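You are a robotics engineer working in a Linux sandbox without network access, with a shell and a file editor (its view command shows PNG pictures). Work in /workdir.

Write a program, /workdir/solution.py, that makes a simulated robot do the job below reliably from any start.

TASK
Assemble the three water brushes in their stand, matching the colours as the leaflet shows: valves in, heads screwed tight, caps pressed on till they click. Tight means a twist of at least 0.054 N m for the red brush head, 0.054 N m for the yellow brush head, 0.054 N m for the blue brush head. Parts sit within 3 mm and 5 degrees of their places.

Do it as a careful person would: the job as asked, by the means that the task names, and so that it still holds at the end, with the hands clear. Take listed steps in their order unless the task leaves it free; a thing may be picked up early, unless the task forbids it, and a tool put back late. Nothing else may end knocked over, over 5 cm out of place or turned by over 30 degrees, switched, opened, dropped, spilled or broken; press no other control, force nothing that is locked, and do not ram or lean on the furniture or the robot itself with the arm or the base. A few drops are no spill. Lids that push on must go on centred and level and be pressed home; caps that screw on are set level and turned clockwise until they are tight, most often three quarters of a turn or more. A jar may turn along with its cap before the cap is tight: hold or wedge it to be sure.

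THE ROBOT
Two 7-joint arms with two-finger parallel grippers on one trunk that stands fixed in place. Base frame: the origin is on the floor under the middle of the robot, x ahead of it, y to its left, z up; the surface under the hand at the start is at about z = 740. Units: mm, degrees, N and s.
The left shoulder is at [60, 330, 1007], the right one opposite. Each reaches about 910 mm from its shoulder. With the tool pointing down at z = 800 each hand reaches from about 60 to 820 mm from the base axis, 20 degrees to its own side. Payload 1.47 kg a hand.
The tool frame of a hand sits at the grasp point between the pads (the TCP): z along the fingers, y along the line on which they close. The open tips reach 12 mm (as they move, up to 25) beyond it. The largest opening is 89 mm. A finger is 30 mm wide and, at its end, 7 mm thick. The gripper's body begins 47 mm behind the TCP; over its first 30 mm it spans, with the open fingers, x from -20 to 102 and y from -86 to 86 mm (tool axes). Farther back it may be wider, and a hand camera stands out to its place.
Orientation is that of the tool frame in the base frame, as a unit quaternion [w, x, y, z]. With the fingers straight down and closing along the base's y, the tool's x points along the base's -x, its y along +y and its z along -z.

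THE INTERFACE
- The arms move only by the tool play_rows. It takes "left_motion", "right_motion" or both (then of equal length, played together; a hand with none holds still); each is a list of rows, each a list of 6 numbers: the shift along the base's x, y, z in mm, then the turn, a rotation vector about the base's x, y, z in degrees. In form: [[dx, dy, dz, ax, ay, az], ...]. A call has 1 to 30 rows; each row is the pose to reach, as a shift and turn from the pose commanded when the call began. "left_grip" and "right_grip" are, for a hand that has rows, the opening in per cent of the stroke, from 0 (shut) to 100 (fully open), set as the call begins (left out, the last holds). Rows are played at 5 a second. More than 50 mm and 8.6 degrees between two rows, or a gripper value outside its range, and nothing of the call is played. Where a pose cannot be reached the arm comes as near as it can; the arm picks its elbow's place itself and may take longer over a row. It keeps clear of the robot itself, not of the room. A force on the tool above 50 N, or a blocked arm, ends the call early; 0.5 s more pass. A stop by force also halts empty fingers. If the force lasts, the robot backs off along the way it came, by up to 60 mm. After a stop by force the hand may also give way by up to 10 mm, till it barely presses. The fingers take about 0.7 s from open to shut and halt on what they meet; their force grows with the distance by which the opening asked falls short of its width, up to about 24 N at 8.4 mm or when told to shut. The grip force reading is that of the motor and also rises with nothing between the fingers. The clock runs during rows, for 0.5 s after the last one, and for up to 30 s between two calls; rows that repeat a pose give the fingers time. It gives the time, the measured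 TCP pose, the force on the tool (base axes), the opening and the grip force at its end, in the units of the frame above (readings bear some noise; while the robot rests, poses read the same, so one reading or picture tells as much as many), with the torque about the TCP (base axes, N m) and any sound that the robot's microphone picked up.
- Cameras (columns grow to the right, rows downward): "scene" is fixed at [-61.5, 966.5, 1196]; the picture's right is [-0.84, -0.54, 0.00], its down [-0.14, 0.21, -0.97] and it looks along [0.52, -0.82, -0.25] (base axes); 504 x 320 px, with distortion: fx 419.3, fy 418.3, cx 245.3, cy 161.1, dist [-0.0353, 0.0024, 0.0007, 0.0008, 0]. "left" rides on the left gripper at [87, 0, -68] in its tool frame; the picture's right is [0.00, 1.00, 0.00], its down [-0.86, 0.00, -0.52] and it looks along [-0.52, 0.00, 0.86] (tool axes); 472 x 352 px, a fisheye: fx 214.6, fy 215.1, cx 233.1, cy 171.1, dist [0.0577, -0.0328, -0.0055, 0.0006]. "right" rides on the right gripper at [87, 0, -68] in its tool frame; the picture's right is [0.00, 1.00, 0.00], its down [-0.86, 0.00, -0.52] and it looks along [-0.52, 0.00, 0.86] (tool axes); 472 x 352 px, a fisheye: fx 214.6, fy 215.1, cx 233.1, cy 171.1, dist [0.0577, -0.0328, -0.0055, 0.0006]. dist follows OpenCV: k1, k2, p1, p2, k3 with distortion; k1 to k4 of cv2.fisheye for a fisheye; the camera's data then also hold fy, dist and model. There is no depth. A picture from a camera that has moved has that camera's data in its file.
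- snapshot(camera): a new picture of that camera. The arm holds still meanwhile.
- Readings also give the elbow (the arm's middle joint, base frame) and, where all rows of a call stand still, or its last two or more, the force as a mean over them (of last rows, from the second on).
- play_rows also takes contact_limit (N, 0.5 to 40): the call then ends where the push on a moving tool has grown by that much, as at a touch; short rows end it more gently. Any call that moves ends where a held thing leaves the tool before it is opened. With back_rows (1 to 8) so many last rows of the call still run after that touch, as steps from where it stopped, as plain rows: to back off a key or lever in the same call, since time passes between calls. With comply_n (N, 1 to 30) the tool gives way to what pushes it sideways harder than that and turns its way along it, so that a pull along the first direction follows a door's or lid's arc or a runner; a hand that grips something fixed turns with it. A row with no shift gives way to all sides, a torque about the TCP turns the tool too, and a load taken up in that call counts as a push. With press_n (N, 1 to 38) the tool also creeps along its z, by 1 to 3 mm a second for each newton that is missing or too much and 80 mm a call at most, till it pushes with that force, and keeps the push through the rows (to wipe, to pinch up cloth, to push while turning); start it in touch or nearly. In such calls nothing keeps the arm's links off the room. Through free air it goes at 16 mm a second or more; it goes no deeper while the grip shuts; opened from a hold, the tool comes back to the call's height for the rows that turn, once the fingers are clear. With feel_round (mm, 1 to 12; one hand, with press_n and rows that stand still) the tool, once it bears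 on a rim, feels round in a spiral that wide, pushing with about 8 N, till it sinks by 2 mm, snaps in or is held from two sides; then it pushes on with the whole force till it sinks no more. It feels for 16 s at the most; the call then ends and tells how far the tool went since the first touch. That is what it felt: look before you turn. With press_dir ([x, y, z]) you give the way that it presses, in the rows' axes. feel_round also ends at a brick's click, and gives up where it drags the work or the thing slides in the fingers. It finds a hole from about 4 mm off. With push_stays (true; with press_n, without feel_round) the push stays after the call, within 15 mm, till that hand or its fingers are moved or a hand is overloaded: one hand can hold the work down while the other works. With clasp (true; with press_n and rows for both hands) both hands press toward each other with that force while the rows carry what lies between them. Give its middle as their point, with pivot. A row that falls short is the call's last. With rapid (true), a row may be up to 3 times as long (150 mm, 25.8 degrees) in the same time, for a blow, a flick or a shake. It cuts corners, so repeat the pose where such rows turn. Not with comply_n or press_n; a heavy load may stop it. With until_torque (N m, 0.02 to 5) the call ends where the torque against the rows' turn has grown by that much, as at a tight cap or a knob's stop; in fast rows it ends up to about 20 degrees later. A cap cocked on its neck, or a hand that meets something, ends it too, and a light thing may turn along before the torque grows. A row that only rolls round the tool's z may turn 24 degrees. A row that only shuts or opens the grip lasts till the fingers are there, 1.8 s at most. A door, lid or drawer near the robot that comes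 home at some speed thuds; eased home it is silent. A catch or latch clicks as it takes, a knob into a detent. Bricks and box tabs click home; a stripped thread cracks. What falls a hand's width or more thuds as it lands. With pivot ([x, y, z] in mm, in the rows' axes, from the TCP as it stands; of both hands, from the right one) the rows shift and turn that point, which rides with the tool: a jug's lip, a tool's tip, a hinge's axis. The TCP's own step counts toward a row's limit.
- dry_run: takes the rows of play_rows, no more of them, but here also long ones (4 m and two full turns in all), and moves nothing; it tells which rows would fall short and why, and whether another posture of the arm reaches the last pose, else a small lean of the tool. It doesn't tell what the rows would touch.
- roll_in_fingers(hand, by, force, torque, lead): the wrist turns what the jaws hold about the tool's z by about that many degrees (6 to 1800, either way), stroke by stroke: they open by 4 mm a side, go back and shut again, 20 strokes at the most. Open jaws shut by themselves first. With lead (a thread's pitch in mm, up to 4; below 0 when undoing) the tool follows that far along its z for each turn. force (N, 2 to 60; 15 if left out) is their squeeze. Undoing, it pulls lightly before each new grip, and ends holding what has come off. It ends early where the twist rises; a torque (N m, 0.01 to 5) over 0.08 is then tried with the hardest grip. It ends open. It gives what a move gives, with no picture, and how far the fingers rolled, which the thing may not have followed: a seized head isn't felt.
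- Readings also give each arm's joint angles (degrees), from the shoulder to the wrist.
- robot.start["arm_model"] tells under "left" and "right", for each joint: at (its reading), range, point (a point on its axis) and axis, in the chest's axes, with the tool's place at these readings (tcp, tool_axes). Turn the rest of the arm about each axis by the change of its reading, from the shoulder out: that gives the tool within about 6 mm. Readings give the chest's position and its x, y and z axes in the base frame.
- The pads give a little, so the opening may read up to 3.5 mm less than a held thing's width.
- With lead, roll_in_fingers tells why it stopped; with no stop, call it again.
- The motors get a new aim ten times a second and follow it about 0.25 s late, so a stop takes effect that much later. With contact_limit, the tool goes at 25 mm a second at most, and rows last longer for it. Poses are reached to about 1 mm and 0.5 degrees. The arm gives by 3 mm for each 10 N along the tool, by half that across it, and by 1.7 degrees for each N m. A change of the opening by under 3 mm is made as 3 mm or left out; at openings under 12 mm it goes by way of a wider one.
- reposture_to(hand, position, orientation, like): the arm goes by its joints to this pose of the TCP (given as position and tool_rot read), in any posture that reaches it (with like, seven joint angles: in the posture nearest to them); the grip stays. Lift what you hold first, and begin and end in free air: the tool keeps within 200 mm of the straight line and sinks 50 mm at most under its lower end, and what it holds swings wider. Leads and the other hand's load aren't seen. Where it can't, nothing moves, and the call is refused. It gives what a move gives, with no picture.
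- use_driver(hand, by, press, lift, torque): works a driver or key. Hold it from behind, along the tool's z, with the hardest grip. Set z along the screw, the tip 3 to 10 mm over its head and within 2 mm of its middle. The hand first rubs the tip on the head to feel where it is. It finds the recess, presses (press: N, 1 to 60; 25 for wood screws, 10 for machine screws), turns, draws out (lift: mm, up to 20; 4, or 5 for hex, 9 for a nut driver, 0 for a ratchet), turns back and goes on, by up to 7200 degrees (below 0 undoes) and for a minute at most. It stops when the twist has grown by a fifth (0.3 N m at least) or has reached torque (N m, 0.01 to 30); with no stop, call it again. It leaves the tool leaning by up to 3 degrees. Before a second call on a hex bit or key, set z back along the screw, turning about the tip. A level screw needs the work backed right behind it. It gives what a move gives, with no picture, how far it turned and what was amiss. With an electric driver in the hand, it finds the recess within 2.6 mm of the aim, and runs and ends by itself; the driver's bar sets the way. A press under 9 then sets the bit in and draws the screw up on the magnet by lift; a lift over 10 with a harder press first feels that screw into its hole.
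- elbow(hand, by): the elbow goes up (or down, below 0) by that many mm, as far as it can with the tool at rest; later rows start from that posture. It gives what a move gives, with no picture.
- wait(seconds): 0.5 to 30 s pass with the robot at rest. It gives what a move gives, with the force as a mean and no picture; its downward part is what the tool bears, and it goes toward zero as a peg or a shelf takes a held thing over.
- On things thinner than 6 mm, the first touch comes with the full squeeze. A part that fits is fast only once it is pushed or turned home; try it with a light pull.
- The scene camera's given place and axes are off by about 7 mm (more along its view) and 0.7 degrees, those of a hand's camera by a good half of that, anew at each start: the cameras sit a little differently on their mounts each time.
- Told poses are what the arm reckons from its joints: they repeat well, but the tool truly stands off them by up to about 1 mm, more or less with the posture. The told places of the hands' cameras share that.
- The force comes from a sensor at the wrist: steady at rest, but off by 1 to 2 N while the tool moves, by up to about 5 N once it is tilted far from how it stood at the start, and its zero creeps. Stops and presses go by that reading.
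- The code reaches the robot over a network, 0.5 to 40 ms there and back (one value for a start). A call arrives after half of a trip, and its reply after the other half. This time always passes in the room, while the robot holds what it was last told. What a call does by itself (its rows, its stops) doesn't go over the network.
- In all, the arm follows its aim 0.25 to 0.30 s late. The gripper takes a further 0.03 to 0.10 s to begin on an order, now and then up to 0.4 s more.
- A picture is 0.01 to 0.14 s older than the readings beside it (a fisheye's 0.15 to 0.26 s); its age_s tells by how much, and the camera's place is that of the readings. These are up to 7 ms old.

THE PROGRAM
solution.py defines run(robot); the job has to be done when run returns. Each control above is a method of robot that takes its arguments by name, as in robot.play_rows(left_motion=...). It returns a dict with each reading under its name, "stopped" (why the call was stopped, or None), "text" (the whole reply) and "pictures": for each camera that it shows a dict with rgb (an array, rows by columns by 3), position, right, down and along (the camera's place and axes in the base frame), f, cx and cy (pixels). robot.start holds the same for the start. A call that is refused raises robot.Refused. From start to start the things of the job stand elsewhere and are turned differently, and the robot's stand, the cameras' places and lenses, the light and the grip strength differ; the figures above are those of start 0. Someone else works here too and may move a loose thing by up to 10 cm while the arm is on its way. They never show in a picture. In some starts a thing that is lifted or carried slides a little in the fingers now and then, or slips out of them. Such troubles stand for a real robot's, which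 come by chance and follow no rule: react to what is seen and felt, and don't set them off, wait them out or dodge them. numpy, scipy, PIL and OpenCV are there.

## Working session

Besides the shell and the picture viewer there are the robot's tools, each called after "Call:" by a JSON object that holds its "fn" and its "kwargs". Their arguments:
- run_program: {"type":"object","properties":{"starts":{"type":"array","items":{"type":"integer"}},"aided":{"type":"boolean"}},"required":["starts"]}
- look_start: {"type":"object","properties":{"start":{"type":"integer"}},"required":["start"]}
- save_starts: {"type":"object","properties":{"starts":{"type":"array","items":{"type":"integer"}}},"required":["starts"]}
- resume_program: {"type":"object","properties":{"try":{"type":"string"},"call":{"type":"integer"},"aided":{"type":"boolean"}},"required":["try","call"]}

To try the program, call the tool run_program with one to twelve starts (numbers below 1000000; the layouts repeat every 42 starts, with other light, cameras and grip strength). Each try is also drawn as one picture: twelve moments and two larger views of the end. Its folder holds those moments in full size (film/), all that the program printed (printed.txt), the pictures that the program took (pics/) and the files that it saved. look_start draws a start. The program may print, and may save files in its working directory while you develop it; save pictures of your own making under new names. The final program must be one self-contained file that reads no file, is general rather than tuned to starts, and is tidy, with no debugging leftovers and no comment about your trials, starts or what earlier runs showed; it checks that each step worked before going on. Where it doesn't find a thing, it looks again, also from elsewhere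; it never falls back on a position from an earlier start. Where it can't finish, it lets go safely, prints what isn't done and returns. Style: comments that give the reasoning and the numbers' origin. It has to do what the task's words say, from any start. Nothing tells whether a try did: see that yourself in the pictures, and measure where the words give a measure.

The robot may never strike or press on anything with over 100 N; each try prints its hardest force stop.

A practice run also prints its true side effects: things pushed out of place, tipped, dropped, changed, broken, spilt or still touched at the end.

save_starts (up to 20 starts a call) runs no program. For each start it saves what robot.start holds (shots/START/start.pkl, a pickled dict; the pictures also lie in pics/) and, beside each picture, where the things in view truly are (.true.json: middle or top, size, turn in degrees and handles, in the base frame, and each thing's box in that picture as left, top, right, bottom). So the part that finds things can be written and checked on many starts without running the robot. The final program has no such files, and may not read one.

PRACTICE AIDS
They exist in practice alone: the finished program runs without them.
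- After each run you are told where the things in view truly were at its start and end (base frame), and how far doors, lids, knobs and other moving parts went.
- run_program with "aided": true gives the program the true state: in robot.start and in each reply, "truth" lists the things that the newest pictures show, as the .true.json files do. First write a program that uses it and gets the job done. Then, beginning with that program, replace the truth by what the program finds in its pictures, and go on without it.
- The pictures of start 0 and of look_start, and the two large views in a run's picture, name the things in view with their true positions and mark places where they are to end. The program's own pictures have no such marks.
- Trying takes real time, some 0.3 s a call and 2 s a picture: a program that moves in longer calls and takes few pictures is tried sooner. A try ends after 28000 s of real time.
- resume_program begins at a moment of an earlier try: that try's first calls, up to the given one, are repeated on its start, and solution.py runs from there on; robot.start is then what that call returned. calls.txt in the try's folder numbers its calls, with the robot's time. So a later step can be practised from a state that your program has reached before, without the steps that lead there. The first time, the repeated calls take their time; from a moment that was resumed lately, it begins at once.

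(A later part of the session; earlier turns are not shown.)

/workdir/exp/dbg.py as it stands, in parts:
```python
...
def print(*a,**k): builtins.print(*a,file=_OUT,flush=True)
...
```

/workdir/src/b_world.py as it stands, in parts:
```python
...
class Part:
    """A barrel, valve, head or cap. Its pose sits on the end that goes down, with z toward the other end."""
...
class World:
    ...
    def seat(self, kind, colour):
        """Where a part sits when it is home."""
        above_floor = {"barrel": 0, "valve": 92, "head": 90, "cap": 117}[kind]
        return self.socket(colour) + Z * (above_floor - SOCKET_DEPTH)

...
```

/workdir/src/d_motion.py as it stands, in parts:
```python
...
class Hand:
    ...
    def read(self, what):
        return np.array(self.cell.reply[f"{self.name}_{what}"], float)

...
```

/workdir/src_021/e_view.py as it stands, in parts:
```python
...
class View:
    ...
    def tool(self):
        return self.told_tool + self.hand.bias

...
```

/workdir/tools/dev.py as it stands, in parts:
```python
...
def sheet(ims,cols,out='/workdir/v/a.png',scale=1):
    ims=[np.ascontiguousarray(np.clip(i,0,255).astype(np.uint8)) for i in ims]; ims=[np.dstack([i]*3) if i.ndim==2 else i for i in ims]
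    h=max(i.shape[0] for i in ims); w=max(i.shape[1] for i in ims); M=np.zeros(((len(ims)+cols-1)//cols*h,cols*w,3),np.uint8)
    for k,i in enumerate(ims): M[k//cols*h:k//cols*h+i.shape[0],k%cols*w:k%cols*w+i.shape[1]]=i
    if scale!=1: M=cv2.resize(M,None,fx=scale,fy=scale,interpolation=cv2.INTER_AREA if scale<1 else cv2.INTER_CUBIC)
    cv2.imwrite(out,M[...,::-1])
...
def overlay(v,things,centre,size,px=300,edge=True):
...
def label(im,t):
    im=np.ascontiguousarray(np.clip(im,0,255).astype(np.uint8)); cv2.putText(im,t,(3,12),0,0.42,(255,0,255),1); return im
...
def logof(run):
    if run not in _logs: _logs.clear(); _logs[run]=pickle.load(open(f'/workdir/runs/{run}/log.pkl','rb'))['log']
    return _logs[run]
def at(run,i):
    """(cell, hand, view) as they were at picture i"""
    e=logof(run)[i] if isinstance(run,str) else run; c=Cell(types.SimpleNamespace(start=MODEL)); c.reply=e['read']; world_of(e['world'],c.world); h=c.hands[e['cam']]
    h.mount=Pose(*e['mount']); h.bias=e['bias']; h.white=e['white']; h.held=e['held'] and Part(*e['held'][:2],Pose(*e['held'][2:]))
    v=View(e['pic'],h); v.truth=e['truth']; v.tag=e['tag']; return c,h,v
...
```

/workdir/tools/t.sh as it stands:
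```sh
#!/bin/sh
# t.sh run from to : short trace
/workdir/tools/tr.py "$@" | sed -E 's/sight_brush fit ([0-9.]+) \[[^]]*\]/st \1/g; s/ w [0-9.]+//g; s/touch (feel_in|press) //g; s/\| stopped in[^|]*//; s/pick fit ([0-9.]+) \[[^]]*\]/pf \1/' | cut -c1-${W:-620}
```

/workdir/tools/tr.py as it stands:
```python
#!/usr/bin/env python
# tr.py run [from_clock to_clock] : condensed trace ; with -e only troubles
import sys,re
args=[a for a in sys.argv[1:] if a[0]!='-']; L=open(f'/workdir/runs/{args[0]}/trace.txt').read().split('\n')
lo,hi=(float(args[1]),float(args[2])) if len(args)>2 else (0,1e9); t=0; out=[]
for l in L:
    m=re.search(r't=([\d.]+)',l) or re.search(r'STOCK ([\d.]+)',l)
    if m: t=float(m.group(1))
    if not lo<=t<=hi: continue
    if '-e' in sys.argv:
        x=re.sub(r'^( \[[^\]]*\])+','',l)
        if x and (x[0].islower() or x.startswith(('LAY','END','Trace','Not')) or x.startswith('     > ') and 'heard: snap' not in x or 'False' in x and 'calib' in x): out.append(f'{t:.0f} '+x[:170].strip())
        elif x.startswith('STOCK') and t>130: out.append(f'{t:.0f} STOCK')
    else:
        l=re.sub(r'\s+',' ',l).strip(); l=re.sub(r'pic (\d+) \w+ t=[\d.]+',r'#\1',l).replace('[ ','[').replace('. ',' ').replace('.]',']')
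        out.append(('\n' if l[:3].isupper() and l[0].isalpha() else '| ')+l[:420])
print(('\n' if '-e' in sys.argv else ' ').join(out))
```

View /workdir/v/a.png

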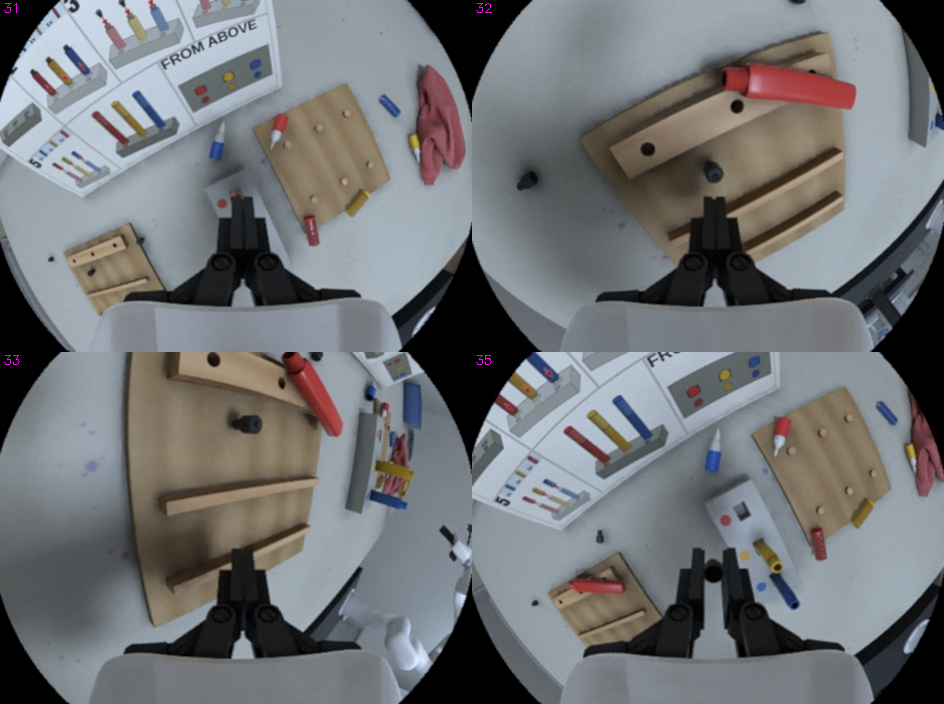

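```bash
cd /workdir; export OMP_NUM_THREADS=1; W=500 tools/t.sh 023_start21 360 400 | head -3; cat > exp/u3.py <<'E'
exec(open('tools/dev.py').read())
run='023_start21'; L=logof(run); ims=[]
for i in (38,39,40):
    c,h,v=at(run,min(i+1,40)); ps=[p for p in c.world.loose if p.kind=='valve']; c,h,v=at(run,i); p=min(ps,key=lambda p:np.linalg.norm(p.middle-v.tool.p))
    ims.append(label(overlay(v,[p],p.middle,70,260),str(i))); print(i,[(t['centre'],t['tilt']) for t in v.truth if 'valve' in t['name']])
for i in (41,42):
    c,h,v=at(run,i); hd=h.held.at(v.tool@h.held.pose); ims.append(label(overlay(v,[hd],hd.middle,70,260),str(i)))
    print(i,[(t['centre'],t['tilt']) for t in v.truth if 'valve' in t['name']],hd.middle)
c,h,v=at(run,43); p=Part('valve',None,c.world.seat('valve','yellow')); ims.append(label(overlay(v,[p],p.middle,70,260),'43'))
idx=[i for i,e in enumerate(L) if e['tag']=='put' and e['held'][0]=='head' and e['held'][1]=='yellow'][:2]
for i in idx:
    c,h,v=at(run,i); ims.append(label(overlay(v,[p],p.middle,70,260),str(i)))
sheet(ims,4)
E
python exp/u3.py
```

```text
| #37 | st 0.86 | brush 0.70 [506.7 68.1 850 ] | over left [506.4 68.1 886.3] lean 0 [('barrel', [507.0, 67.0, 799.0], 0), ('valve', [507.0, 68.0, 851.0], 0)] | lim 2 at [506.6 67.8 886.5] short [0.2 -0.3 5.2] F [-0.3 -0.2 0.5] | lim 6 at [507.1 68.1 886.4] short [0.7 0 15.1] F [-0.4 0 1.4] 
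EXAMINE valve left t=370.8 [725 353 761] | #38 | #39 | examined valve [725.6 349.8 763.8] [-0.21 0.72 0.66] err [0 -4.7 2.5] tilt 49/0 
PICK valve left t=380.9 pitch 70 side 1 tip [-8.25 26 ] open 20.4 merit 1.12 tilt 21 | #40 | come_down fit 0.52 [728.5 340.6 755.2] | picked 
38 [([507.0, 68.0, 851.0], 0), ([782.0, 270.0, 746.0], 90), ([726.0, 353.0, 760.0], 0)]
39 [([507.0, 68.0, 851.0], 0), ([782.0, 270.0, 746.0], 90), ([726.0, 353.0, 760.0], 0)]
40 [([507.0, 68.0, 851.0], 0), ([782.0, 270.0, 746.0], 90), ([726.0, 353.0, 760.0], 0)]
41 [([507.0, 68.0, 851.0], 0), ([782.0, 270.0, 746.0], 90), ([545.0, 90.0, 899.0], 49)] [541.97  92.76 899.49]
42 [([507.0, 68.0, 851.0], 0), ([782.0, 270.0, 746.0], 90), ([549.0, 26.0, 874.0], 48)] [546.32  28.61 874.99]
```

View /workdir/v/a.png

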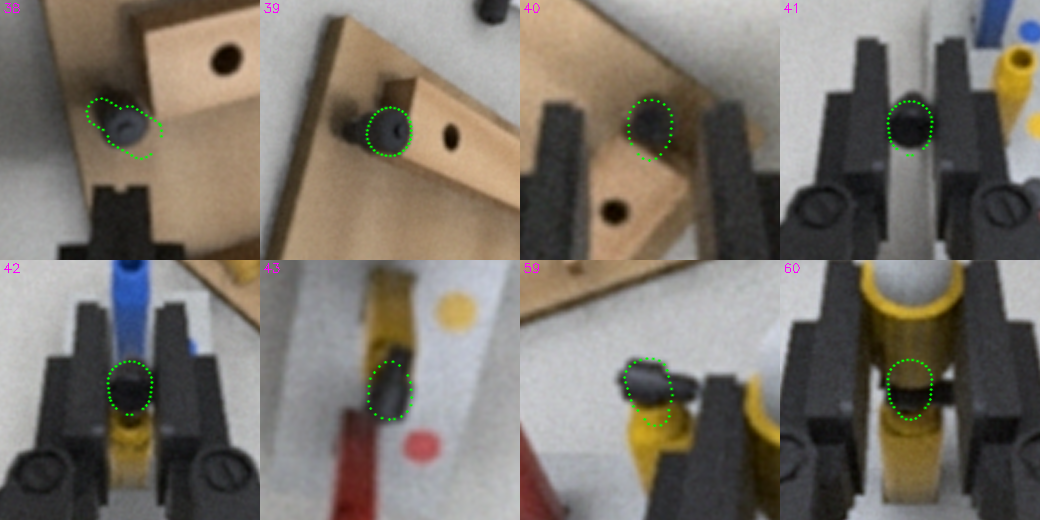

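```bash
cd /workdir; ls; wc -l src/*.py; cat build.sh; cat src/a_base.py src/b_world.py
```

```text
__pycache__
build.sh
exp
pics
runs
shots
solution.py
src
src_021
start0
tools
v
   128 src/a_base.py
   173 src/b_world.py
   125 src/c_arm.py
   265 src/d_motion.py
   112 src/e_view.py
   100 src/f_fit.py
   186 src/g_find.py
   196 src/h_parts.py
   229 src/i_plan.py
    84 src/j_survey.py
   138 src/k_pick.py
   105 src/l_put.py
    82 src/m_fasten.py
   134 src/n_job.py
  2057 total
#!/bin/sh
# build.sh [extra files]: concatenates src and the extras into solution.py
cd /workdir && cat src/*.py "$@" > solution.py && python -m py_compile solution.py && wc -l solution.py
"""Assembles three water brushes in their stand, in the leaflet's order: barrels, valves, heads, caps.

Lengths are in mm and angles in degrees, in the base frame unless said otherwise.
"""
import copy
import functools
import itertools

import cv2
import numpy as np
from scipy.optimize import least_squares
from scipy.spatial.transform import Rotation

HANDS = ("left", "right")
COLOURS = ("red", "yellow", "blue")
X, Y, Z = np.eye(3)

# Sizes of the things, measured on rectified close-up pictures and by touch.
TABLE = 740.0
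BOARD_TOP = TABLE + 9
STAND_SIZE = np.array([176.0, 72.0, 36.0])
STAND_TOP = TABLE + STAND_SIZE[2]
SOCKET_SIZE = np.array([21.0, 16.0])
SOCKET_DEPTH = 28.0
SOCKET_PITCH = 56.0
DOT_OFFSET = 25.0          # from a socket to its coloured dot
DOT_RADIUS = 7.5
DOT_HEIGHT = 0.5           # the dots are stickers that stand a little proud
STAND_OFFSET = 4.0         # from the row of sockets to the stand's middle, toward the dots
LEAFLET_SIZE = np.array([420.0, 297.0])
LEAFLET_LEAN = 27.0

# The parts as convex pieces: a material ("own" is the part's colour) and (height, radius) pairs, counted from the end
# that goes down. The barrel's flat body is given apart; only its neck is round.
BARREL_BODY = np.array([20.0, 15.0, 90.5])
BORE_RADIUS = 4.2
SHAPES = {
    "barrel": [("own", [(90, 6.5), (102, 6.5)])],
    "valve": [("dark", [(0, 2.3), (1.8, 3.6), (10, 3.6)]), ("dark", [(10, 5.7), (19.3, 5.7), (20, 5)]), ("dark", [(20, 1.7), (22, 1.7)])],
    "head": [("own", [(0, 10), (26.5, 10)]), (None, [(26.5, 7.7), (36, 7.7), (44, 3.4)]), (None, [(44, 3.2), (48, 3.6), (60, 0.5)])],
    "cap": [("own", [(0, 9.5), (47.5, 9.6), (49, 8.6)])],
}
KINDS = list(SHAPES)
LENGTH = {kind: shape[-1][1][-1][0] for kind, shape in SHAPES.items()}
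MIDDLE = {"barrel": 51.0, "valve": 13.0, "head": 13.25, "cap": 24.5}   # of the piece that shows the part's colour


class Trouble(Exception):
    """A step did not work out; the caller looks again or gives up."""


def unit(v):
    v = np.asarray(v, float)
    return v / np.sqrt((v * v).sum(axis=-1, keepdims=True))


def turn(axis, degrees):
    return cv2.Rodrigues(np.radians(degrees) * np.asarray(axis, float))[0]


def turn_between(R_from, R_to):
    """The rotation vector, in degrees about the base's axes, that takes one orientation to the other."""
    return Rotation.from_matrix(R_to @ R_from.T).as_rotvec(degrees=True)


def heading(degrees):
    return turn(Z, degrees)[:, 0]


def heading_of(v):
    return float(np.degrees(np.arctan2(v[1], v[0])))


def angle(u, v):
    return float(np.degrees(np.arccos(np.clip(unit(u) @ unit(v), -1, 1))))


def frame(z, x_near):
    """Axes with the given z, and with x as near to x_near as it can be."""
    z = unit(z)
    x = unit(x_near - z * (x_near @ z))
    return np.column_stack([x, np.cross(z, x), z])


def grid(*ranges):
    return np.array(list(itertools.product(*ranges)), float)


class Pose:
    """A place p and axes R (as columns)."""

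    def __init__(self, p, R):
        self.p, self.R = np.asarray(p, float), np.asarray(R, float)

    def __call__(self, local):
        return np.asarray(local, float) @ self.R.T + self.p

    def __matmul__(self, other):
        return Pose(self(other.p), self.R @ other.R)

    def __add__(self, shift):
        return Pose(self.p + shift, self.R)

    def __sub__(self, shift):
        return Pose(self.p - shift, self.R)

    def local(self, points):
        return (np.asarray(points, float) - self.p) @ self.R

    def inverse(self):
        return Pose(-self.p @ self.R, self.R.T)

    def nudged(self, change):
        """Shifted by change[:3] and turned by change[3:] (degrees), both in its own axes."""
        return self @ Pose(change[:3], turn(change[3:], 1.0))

    def spun(self, clockwise):
        """Turned about the vertical."""
        return Pose(self.p, turn(Z, -clockwise) @ self.R)

    def toward(self, other, share):
        return Pose(self.p + share * (other.p - self.p), turn(turn_between(self.R, other.R), share) @ self.R)

    @property
    def axis(self):
        return self.R[:, 2]


# ---------------------------------------------------------------- what stands on the table

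class Solid:
    """A box, or a cylinder along its z, by its middle and half sizes."""

    def __init__(self, pose, half, round_=False):
        self.pose, self.half, self.round = pose, np.array(half, float), round_

    @property
    def reach(self):
        """From its middle along the base's axes."""
        return np.abs(self.pose.R) @ self.half

    def distance(self, points):
        """Below 0 for points inside."""
        x, y, z = np.abs(self.pose.R.T @ (points - self.pose.p).T)
        if self.round:
            x, y = np.sqrt(x * x + y * y), -np.inf
        x, y, z = x - self.half[0], y - self.half[1], z - self.half[2]
        outside = np.sqrt(np.maximum(x, 0) ** 2 + np.maximum(y, 0) ** 2 + np.maximum(z, 0) ** 2)
        return outside + np.minimum(np.maximum(np.maximum(x, y), z), 0)

    def blocks(self, points, eye):
        """Which points the solid, taken as a box, hides from the eye. Points on its near faces are not hidden."""
        start = self.pose.local(eye)
        way = self.pose.local(points) - start + 1e-9
        a, b = (-self.half - start) / way, (self.half - start) / way
        enter, leave = np.minimum(a, b).max(axis=1), np.maximum(a, b).min(axis=1)
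        return (enter < leave) & (enter < 0.99) & (leave > 0)


def block(pose, middle, size, round_=False):
    return Solid(Pose(pose(middle), pose.R), np.array(size) / 2, round_)


def ring(radius, z=0.0, x=0.0, y=0.0):
    around = np.arange(24) * np.pi / 12
    return np.column_stack([x + radius * np.cos(around), y + radius * np.sin(around), np.full(24, z)])


def corners(middle, size):
    return np.array(middle) + grid(*[(-0.5, 0.5)] * 3) * size


class Part:
    """A barrel, valve, head or cap. Its pose sits on the end that goes down, with z toward the other end."""

    def __init__(self, kind, colour, pose):
        self.kind, self.colour, self.pose = kind, colour, pose

    def __str__(self):
        return self.kind if self.kind == "valve" else f"{self.colour} {self.kind}"

    def at(self, pose):
        return Part(self.kind, self.colour, pose)

    @property
    def middle(self):
        """The middle of the piece that shows the part's colour."""
        return self.pose(MIDDLE[self.kind] * Z)

    def pieces(self):
        """Convex pieces, as (vertices in the part's axes, material)."""
        out = [(np.vstack([ring(radius, z) for z, radius in profile]), self.colour if material == "own" else material)
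               for material, profile in SHAPES[self.kind]]
        if self.kind == "barrel":   # its long edges are rounded by 4.5 mm, its ends by 3 mm
            x, y, half = BARREL_BODY / 2 - [4.5, 4.5, 0]
            body = [ring(radius, half + end * (half - short), sx * x, sy * y)[::2]
                    for sx, sy, end in grid(*[(-1, 1)] * 3) for radius, short in ((4.5, 3), (3.6, 0.9), (1.5, 0))]
            out.append((np.vstack(body), self.colour))
        return out

    def vertices(self):
        return self.pose(np.vstack([vertices for vertices, _ in self.pieces()]))

    def solids(self):
        out = []
        for _, profile in SHAPES[self.kind]:
            (bottom, _), (top, radius) = np.min(profile, axis=0), np.max(profile, axis=0)
            out.append(block(self.pose, [0, 0, (bottom + top) / 2], [2 * radius, 2 * radius, top - bottom], True))
        if self.kind == "barrel":
            out.append(block(self.pose, [0, 0, BARREL_BODY[2] / 2], BARREL_BODY))
        return out

    def balls(self):
        """Rows of (x, y, z, radius) that cover the part."""
        along = np.linspace(6, LENGTH[self.kind] - 6, 6)
        return np.column_stack([self.pose(np.outer(along, Z)), np.full(6, 7.0 if self.kind == "valve" else 11.0)])


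class Board:
    """A parts board, by the middle of its top: it carries either two rails and a bar, or six pegs."""
    SIZE = 200.0
    RAILS = [((-60, 0, 6), (8, 168, 12)), ((-5, 0, 6), (8, 168, 12)), ((75, 0, 7), (24, 160, 14))]
    PEGS = [((x, y, 4), (12, 12, 8)) for x in (-50, 50) for y in (-61, 0, 61)]

    def __init__(self, pose, railed):
        self.pose, self.railed = pose, railed

    def pieces(self):
        tops = [corners(middle, size) for middle, size in self.RAILS] if self.railed else \
            [np.vstack([ring(size[0] / 2, z, x, y) for z in (0, size[2])]) for (x, y, _), size in self.PEGS]
        plate = corners([0, 0, (TABLE - BOARD_TOP) / 2], [self.SIZE, self.SIZE, BOARD_TOP - TABLE])
        return [(plate, "wood")] + [(top, None) for top in tops]

    def solids(self):
        plate = block(self.pose, [0, 0, -20], [self.SIZE, self.SIZE, 40])   # into the table: nothing lies under it
        return [plate] + [block(self.pose, middle, size, not self.railed)
                          for middle, size in (self.RAILS if self.railed else self.PEGS)]


class World:
    """What the robot believes about the table."""

    def __init__(self):
        self.stand = None      # Pose on the middle socket's mouth: x toward the blue socket or the red, y toward the dots
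        self.slots = {}        # colour -> x of its socket in the stand's axes
        self.leaflet = None    # Pose on the middle of its lower edge: y up the sheet, z out of its face
        self.boards = []
        self.clutter = []      # solids round things that are no part of the job
        self.loose = []        # parts on the table
        self.built = {colour: [] for colour in COLOURS}   # kinds in each socket, from the bottom up
        self.fast = set()      # those of them, as (kind, colour), that are felt to be home
        self.mistaken = []     # places where something looked like a part from afar, but not from near

    def socket(self, colour):
        return Pose(self.stand([self.slots[colour], 0, 0]), self.stand.R)

    def seat(self, kind, colour):
        """Where a part sits when it is home."""
        above_floor = {"barrel": 0, "valve": 92, "head": 90, "cap": 117}[kind]
        return self.socket(colour) + Z * (above_floor - SOCKET_DEPTH)

    def brush_solids(self, but=None):
        out = []
        for colour, kinds in self.built.items():
            for kind in kinds if colour != but else ():
                # A head that is not yet screwed down stands up to 12 mm higher.
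                for lift in (0, 12) if kind == "head" and (kind, colour) not in self.fast else (0,):
                    out += Part(kind, colour, self.seat(kind, colour) + Z * lift).solids()
        return out

    def fixtures(self):
        out = []
        if self.leaflet is not None:
            out.append(block(self.leaflet, [0, LEAFLET_SIZE[1] / 2, -40], [*LEAFLET_SIZE, 80]))
        if self.stand is not None:
            out.append(block(self.stand, [0, STAND_OFFSET, -STAND_SIZE[2] / 2], STAND_SIZE))
        return out

    def supports(self):
        return self.fixtures() + [solid for board in self.boards for solid in board.solids()]

    def solids(self, skip=(), skip_brush=None):
        things = [solid for thing in self.boards + self.loose if thing not in skip for solid in thing.solids()]
        return things + self.clutter + self.fixtures() + self.brush_solids(but=skip_brush)


def near(solids, point, within):
    return [solid for solid in solids if solid.distance(point[None])[0] < within]


def clearance(balls, solids, table=True):
    """The least gap between balls, as rows of (x, y, z, radius), and the solids or the table."""
    centres, radii = balls[:, :3], balls[:, 3]
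    least = float((centres[:, 2] - radii).min() - TABLE) if table else 60.0
    low, high = (centres - radii[:, None]).min(axis=0), (centres + radii[:, None]).max(axis=0)
    for solid in solids:
        if (np.maximum(low - solid.pose.p, solid.pose.p - high) - solid.reach).max() < least:
            least = min(least, float((solid.distance(centres) - radii).min()))
    return least
```

```bash
cd /workdir; cat src/c_arm.py src/d_motion.py
```

```text
# ---------------------------------------------------------------- the robot's shape and joints

STROKE = 88.8
FINGER_HALF_WIDTH = 15.0


def tip_depth(opening):
    """How far the fingertips reach beyond the TCP: they swing on 55 mm links, 12 mm when open and 25 at most."""
    return np.sqrt(55.0 ** 2 - (opening / 2 - 9) ** 2) - 30


@functools.lru_cache
def finger_balls(opening):
    """Points on both fingers, in tool axes: 7 mm thick over the last 12 mm, and 13 mm thick behind that."""
    across = np.linspace(-FINGER_HALF_WIDTH, FINGER_HALF_WIDTH, 9)
    outline = [(0, 0), (3.5, 0), (7, 0), (0, 6), (7, 6), (0, 12), (7, 12), (13, 12), (0, 20), (13, 20),
               (0, 30), (13, 30), (0, 45), (13, 45)]
    return np.array([(x, side * (opening / 2 + out), tip_depth(opening) - back, 0)
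                     for x in across for side in (-1, 1) for out, back in outline])


@functools.lru_cache
def palm_balls(opening):
    """The rest of the hand, as the other hand's camera shows it: knuckles, body, a box on its back, the camera."""
    tip = tip_depth(opening)
    balls = [(x, side * (opening / 2 + out), tip - back, 9) for side in (-1, 1)
             for x, out, back in ((0, 16, 52), (0, 28, 63), (0, 38, 70), (0, 46, 75), (-8, 7, 58), (8, 7, 58))]
    balls += [(x, y, -63, 14) for x in (-12, 12) for y in (-42, -21, 0, 21, 42)]
    balls += [(0, y, z, r) for y in (-26, 0, 26) for z, r in ((-85, 31), (-115, 36), (-150, 39))]
    balls += [(-46, y, z, 18) for y in (-9, 9) for z in (-100, -120)]
    balls += [(96, 0, -88, 24), (68, 0, -110, 12), (0, 0, -190, 56), (0, 0, -245, 48)]
    return np.array(balls, float)


def finger_boxes(opening):
    """Corners of the convex pieces that hide part of the hand's own picture: tips, fingers, knuckles and links."""
    tip, half = tip_depth(opening), opening / 2
    spans = [((-15, 15), (half, half + 7), (tip - 12, tip)), ((-15, 15), (half, half + 13), (tip - 48, tip - 12)),
             ((-18, 18), (half, half + 19), (tip - 64, tip - 46)), ((-9, 9), (half, half + 34), (tip - 80, tip - 55)),
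             ((-9, 9), (half, half + 58), (tip - 85, tip - 68))]
    return [grid(*span) * [1, side, 1] for span in spans for side in (-1, 1)]


def placed(balls, pose):
    return np.column_stack([pose(balls[:, :3]), balls[:, 3]])


class Arm:
    """Forward and inverse kinematics from the robot's own description of its joints."""

    def __init__(self, model, chest):
        self.at, self.range = np.array(model["at"]), np.array(model["range"])
        self.points, self.axes = np.array(model["point"]) + chest, unit(model["axis"])
        self.tool = Pose(np.array(model["tcp"]) + chest,
                         Rotation.from_matrix(np.array(model["tool_axes"]).T).as_matrix())

    def chain(self, joints):
        """The tool's pose, and each joint's point and axis."""
        R, shift, points, axes = np.eye(3), np.zeros(3), np.empty((7, 3)), np.empty((7, 3))
        for i, change in enumerate(joints - self.at):
            points[i], axes[i] = R @ self.points[i] + shift, R @ self.axes[i]
            R = R @ turn(self.axes[i], change)
            shift = points[i] - R @ self.points[i]
        return Pose(shift, R) @ self.tool, points, axes

    def solve(self, pose, seed, margin=6.0):
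        """Joints near the seed that reach the pose (damped least squares; 1 radian counts as 200 mm), or None."""
        joints, best = np.array(seed, float), np.inf
        for step in range(60):
            tool, points, axes = self.chain(joints)
            error = np.r_[pose.p - tool.p, 200 * cv2.Rodrigues(pose.R @ tool.R.T)[0].ravel()]
            size = np.linalg.norm(error)
            if size < 0.3:
                return joints
            if step % 8 == 7:
                if size > 0.9 * best:
                    break
                best = size
            J = np.vstack([np.cross(axes, tool.p - points).T, 200 * axes.T])
            change = J.T @ np.linalg.solve(J @ J.T + 150 * np.eye(6), error * min(1, 130 / size))
            joints = np.clip(joints + np.degrees(change), self.range[:, 0] + margin, self.range[:, 1] - margin)
        return None

    def may_reach(self, pose):
        """By the arm's model the wrist is 247 mm behind the TCP and 76 mm off its axis, and 648 mm from the shoulder
        at full stretch."""
        x, y, z = pose.local(self.points[0])
        return np.hypot(np.hypot(x, y) - 76, z + 247) < 646

    def postures(self, pose, near):
        """Several ways to reach a pose: from the given joints, and from each way that the wrist can fold."""
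        if not self.may_reach(pose):
            return []
        to_tool = pose.p - self.points[0]
        seeds = [near]
        for roll, bend in ((0, 60), (0, -40), (-85, 60), (85, 60), (-85, -50), (85, -50)):
            seed = np.array([heading_of(to_tool) * self.axes[0][2], 25, 0, 100, roll, bend, 0])
            tool, _, axes = self.chain(seed)
            seed[6] = np.degrees(np.arctan2(np.cross(tool.R[:, 0], pose.R[:, 0]) @ axes[6], tool.R[:, 0] @ pose.R[:, 0]))
            seeds.append(seed)
            if abs(seed[6]) > 120:
                seeds.append(np.r_[seed[:6], -np.sign(seed[6]) * 150])
        found = []
        for seed in seeds:
            joints = self.solve(pose, seed, margin=14)
            if joints is not None and all(np.abs(joints - other).max() > 15 for other in found):
                found.append(joints)
        return found

    def strain(self, joints):
        """A cost, in degrees of travel, of postures that leave little room: near a limit, stretched, or with the
        elbow low or near the trunk."""
        room = np.minimum(joints - self.range[:, 0], self.range[:, 1] - joints)
        elbow = self.chain(joints)[1][3]
        return 4 * np.maximum(35 - room, 0).sum() + 6 * max(45 - joints[3], 0) \
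            + 2 * max(60 - elbow[2] + self.points[0][2], 0) + max(200 - np.hypot(*elbow[:2]), 0)

    def balls(self, joints):
        """The links from the shoulder to the wrist. The forearm runs along the fifth axis, off the elbow's line."""
        _, points, axes = self.chain(joints)
        forearm = points[4] - axes[4] * ((points[4] - points[3]) @ axes[4])
        spans = ((points[1], points[3], 68, 5), (points[3], forearm, 62, 2), (forearm, points[4], 54, 8))
        return np.vstack([np.column_stack([np.linspace(a, b, n), np.full(n, r)]) for a, b, r, n in spans])


# ---------------------------------------------------------------- moving

# The hand camera in tool axes as designed; each run measures how it really sits.
CAMERA = Pose([86.5, 0, -67.7], frame([-0.516, 0, 0.857], Y))
PARK_OUT = 520.0   # an idle hand waits this far to its own side, clear of everything the other one does


class Hand:
    """One arm with its gripper and camera."""

    def __init__(self, cell, name):
        self.cell, self.name = cell, name
        self.side = 1 if name == "left" else -1
        start = cell.robot.start
        self.arm = Arm(start["arm_model"][name], np.array(start["chest position"]))
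        self.mount = Pose(np.zeros(3), np.eye(3))   # the camera's true pose in its told pose
        self.bias = np.zeros(3)                     # from where the arm reckons it is to where it is
        self.white = np.ones(3)                     # the table's colour in this camera
        self.held = None                            # the part in the fingers, in tool axes
        self.asked = self.pose

    def read(self, what):
        return np.array(self.cell.reply[f"{self.name}_{what}"], float)

    @property
    def told_pose(self):
        w, x, y, z = self.read("tool_rot")
        return Pose(self.read("position"), Rotation.from_quat([x, y, z, w]).as_matrix())

    @property
    def pose(self):
        return self.told_pose + self.bias

    @property
    def joints(self):
        return self.read("joint angles")

    @property
    def opening(self):
        return float(self.read("width"))

    @property
    def other(self):
        return self.cell.hands[HANDS[self.name == "left"]]

    def tool_balls(self, opening=None):
        opening = self.opening if opening is None else opening
        balls = [finger_balls(opening)[::5], palm_balls(opening)]
        return np.vstack(balls + ([self.held.balls()] if self.held else []))

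    def room(self, joints, solids, tool_balls):
        """The least gap of the whole arm to the table's things, to the other arm and to its own hand."""
        links, tool = self.arm.balls(joints), placed(tool_balls, self.arm.chain(joints)[0])
        other = np.vstack([self.other.arm.balls(self.other.joints), placed(palm_balls(STROKE), self.other.pose)])
        mine = np.vstack([links, tool[tool[:, 3] > 12]])
        return min(clearance(np.vstack([links, tool]), solids), gap(mine, other) - 40,
                   gap(tool[::2], links[:6]))

    def posture(self, pose, solids, near=None, need=8.0, opening=None, tool_balls=None):
        """The cheapest clear posture for a pose as (cost, joints), or None."""
        near = self.joints if near is None else near
        balls = self.tool_balls(opening) if tool_balls is None else tool_balls
        found = [(travel(near, joints) + self.arm.strain(joints), joints) for joints in self.arm.postures(pose, near)]
        for cost, joints in sorted(found, key=lambda option: option[0]):
            if self.room(joints, solids, balls) >= need:
                return cost, joints
        return None

    def raised(self, joints, by, solids):
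        """The roomiest posture that has the tool so much higher, or drawn inward as well; None if there is none."""
        tool, balls = self.arm.chain(joints)[0], self.tool_balls()
        inward = unit(self.arm.points[0] + 330 * X + Y * self.side * 60 - tool.p) * [1, 1, 0]
        options = [self.arm.solve(tool + by * step, joints) for step in (Z, Z + inward, 0.3 * Z + inward)]
        return max((option for option in options if option is not None), key=lambda option: self.room(option, solids, balls), default=None)

    def tightest(self, way, solids):
        """Where a way lacks room the most, as (lack, leg, joints), or None if it is clear."""
        balls, lacks = self.tool_balls(), []
        ends = [(self.room(end, solids, balls), end) for end in (way[0], way[-1])]
        for leg, (a, b) in enumerate(zip(way, way[1:])):
            for joints in np.linspace(a, b, int(np.abs(b - a).max() / 3) + 3)[1:-1]:
                # 30 mm of room on the way; near an end, no more than that end has, plus a little per degree.
                need = min(30, *(room - 3 + 0.3 * np.abs(joints - end).max() for room, end in ends))
                lacks.append((need - self.room(joints, solids, balls), leg, joints))
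        worst = max(lacks, key=lambda lack: lack[0])
        return worst if worst[0] > 0 else None

    def route(self, goal, solids):
        """Postures to pass on the way to the goal. It is raised wherever it is tight; where that doesn't do, the hand
        rises first and comes down last."""
        for lift in (0, 60, 130):
            lifted = [self.raised(end, lift, solids) for end in (self.joints, goal) if lift]
            way = [self.joints, *(joints for joints in lifted if joints is not None), goal]
            for _ in range(5 if lift else 3):
                tight = self.tightest(way, solids)
                if tight is None:
                    return way
                lack, leg, joints = tight
                joints = self.raised(joints, lack + 35, solids)
                if joints is None:
                    break
                way.insert(leg + 1, joints)
        raise Trouble(f"the {self.name} hand finds no clear way")

    def go(self, goal, pose=None):
        """Goes by the joints to a posture, round the things on the table."""
        solids = self.cell.world.solids()
        try:
            way = self.route(goal, solids)
        except Trouble:
            self.hops(self.route(self.home(), solids))
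            way = self.route(goal, solids)
        self.hops(way, pose)

    def hops(self, way, last_pose=None):
        """The robot picks its own path, and only over a short swing is that sure to be the one that was checked."""
        stops = [joints for a, b in zip(way, way[1:]) for joints in np.linspace(a, b, int(travel(a, b) / 90) + 2)[1:]]
        for joints in stops:
            self.hop(joints, last_pose if joints is stops[-1] else None)

    def hop(self, goal, pose=None, depth=0):
        """The robot refuses a swing that sags or bulges much; halves of the same swing do neither."""
        pose = pose or self.arm.chain(goal)[0]
        x, y, z, w = Rotation.from_matrix(pose.R).as_quat().tolist()
        try:
            self.cell.call("reposture_to", hand=self.name, position=(pose.p - self.bias).tolist(), orientation=[w, x, y, z],
                           like=goal.tolist())
            self.asked = pose
        except self.cell.robot.Refused:
            if depth == 3:
                self.glide(pose)
            else:
                self.hop((self.joints + goal) / 2, None, depth + 1)
                self.hop(goal, pose, depth + 1)
        if np.linalg.norm(self.pose.p - pose.p) > 12:
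            raise Trouble(f"the {self.name} hand was held up on its way")

    def home(self, out=330.0):
        """A posture high over the table's near edge, fingers down and forward."""
        pose = Pose([430, self.side * out, 1030], frame(-Z + 0.4 * X, X))
        return self.arm.solve(pose, [0, -10, 0, 120, 0, 50, 0])

    def park(self):
        if self.pose.p[1] * self.side < PARK_OUT - 30:
            self.go(self.home(PARK_OUT))

    def rows(self, rows, opening=None, **options):
        """Plays rows and tells why they stopped, or None."""
        options[f"{self.name}_motion"] = np.asarray(rows, float).tolist()
        if opening is not None:
            options[f"{self.name}_grip"] = float(np.clip(100 * opening / STROKE, 0, 100))
        return self.cell.call("play_rows", **options)["stopped"]

    @property
    def aim(self):
        """The pose that rows count from. It is the one last asked for, which the arm misses by some 0.5 mm, anew
        for each pose; where the arm is far from that, it was stopped and counts from where it is."""
        now = self.pose
        on_course = np.linalg.norm(self.asked.p - now.p) < 1.8 and np.linalg.norm(turn_between(self.asked.R, now.R)) < 1.5
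        return self.asked if on_course else now

    def glide(self, pose, step=35.0, **options):
        """A straight move. Tells why it stopped, or None."""
        while True:
            start = self.aim
            move = np.r_[pose.p - start.p, turn_between(start.R, pose.R)]
            count = int(max(np.linalg.norm(move[:3]) / step, np.linalg.norm(move[3:]) / 8)) + 1
            stopped = self.rows([move * (i + 1) / count for i in range(count)][:30], **options)
            # After a touch the robot counts from the line, as far along as the tool got.
            share = (self.pose.p - start.p) @ move[:3] / (move[:3] @ move[:3] + 1e-6) if stopped else min(30 / count, 1)
            self.asked = start.toward(pose, share)
            if stopped or count <= 30:
                return stopped

    def spin(self, middle, to, step=22.0, **options):
        """Turns the tool about the vertical to so many degrees clockwise from the middle pose. Tells why it stopped,
        or None."""
        by = to + turn_between(middle.R, self.aim.R)[2]
        count = int(abs(by) / (step if middle.axis[2] < -0.999 else 8)) + 1   # only a pure roll may have longer rows
        self.asked = middle.spun(to)
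        # The last row comes twice, since the wrist lags behind.
        return self.rows([[0, 0, 0, 0, 0, -by * min(i + 1, count) / count] for i in range(count + 1)], **options)

    def grip(self, opening):
        self.rows(np.zeros((1, 6)), opening)

    def reach(self, pose, solids=None):
        """Goes to a pose by whatever way is clear."""
        found = self.posture(pose, self.cell.world.solids() if solids is None else solids, need=3)
        if found is None:
            raise Trouble(f"the {self.name} hand can't reach its place")
        self.go(found[1], pose)

    def picture(self):
        """A picture is up to 0.26 s older than the readings, so the arm rests for it first. Every picture also shows
        how a held part sits by now."""
        self.cell.call("wait", seconds=0.5)
        view = View(self.cell.robot.snapshot(camera=self.name)["pictures"][self.name], self)
        if holding(self):
            self.held = sight_held(self.held, view)
            view.cover([(view.tool @ self.held.pose)(vertices) for vertices, _ in self.held.pieces()])
        return view

    def viewpoint(self, target, eyes):
        """The cheapest clear (joints, pose) that has the target in sight from one of the given camera places."""
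        solids, now, balls = self.cell.world.solids(), self.pose, self.tool_balls()
        options = []
        for rank, eye in enumerate(eyes):
            ray, cost = unit(target - eye), 30 * rank + self.cell.whim(120)
            # The fingers hide the picture's lower third, so the target goes in its middle or up to 26 degrees higher.
            for roll, high in itertools.product(range(0, 360, 30), (0, 13, 26)):
                R = frame(ray, X + 0.01 * Y) @ turn(Z, roll) @ turn(X, -high)
                pose = Pose(eye, R) @ CAMERA.inverse()
                if pose.axis[2] < -0.4 and clearance(placed(balls, pose), solids) >= 15:
                    outward = unit((pose.p - self.arm.points[0]) * [1, 1, 0])
                    awkward = angle(pose.axis, 0.3 * outward - Z) + 0.15 * angle(pose.R[:, 0], outward)
                    options.append((cost + awkward + 0.5 * np.linalg.norm(turn_between(now.R, pose.R)), pose))
        reached = []
        for cost, pose in sorted(options, key=lambda option: option[0])[:25]:
            found = len(reached) < 4 and self.posture(pose, solids, need=15)
            if found:
                reached.append((cost + 0.2 * found[0], found[1], pose))
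        return min(reached, key=lambda option: option[0])[1:] if reached else None

    def look(self, target, eyes):
        found = self.viewpoint(target, eyes)
        if found is None:
            raise Trouble(f"the {self.name} hand finds no place to look from")
        self.go(*found)
        return self.picture().without_stand()


def gap(balls, others):
    apart = np.linalg.norm(balls[:, None, :3] - others[None, :, :3], axis=2)
    return float((apart - balls[:, None, 3] - others[None, :, 3]).min())


def travel(a, b):
    """The cost of going between two postures; the last joint only spins the hand, so it counts less."""
    return float(np.linalg.norm((a - b) * [1, 1, 1, 1, 1, 1, 0.6]))


class Cell:
    """The robot, its latest readings and its picture of the table."""

    def __init__(self, robot):
        self.robot, self.reply, self.world = robot, robot.start, World()
        self.hands = {name: Hand(self, name) for name in HANDS}
        self.clicks = 0     # heard so far
        self.setbacks = 0   # since the last part went home
        self.chance = np.random.default_rng(0)

    def call(self, what, **arguments):
        self.reply = getattr(self.robot, what)(**arguments)
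        self.clicks += any(line.startswith("heard") and ("snap" in line or "click" in line) for line in self.reply["text"].splitlines())
        return self.reply

    def whim(self, size):
        """A random cost that comes in after a setback, so that the same choice isn't made over and over."""
        return self.chance.uniform(0, size) * min(self.setbacks / 2, 1)

    def nearest_first(self, point):
        return sorted(self.hands.values(), key=lambda hand: -hand.side * point[1])
```

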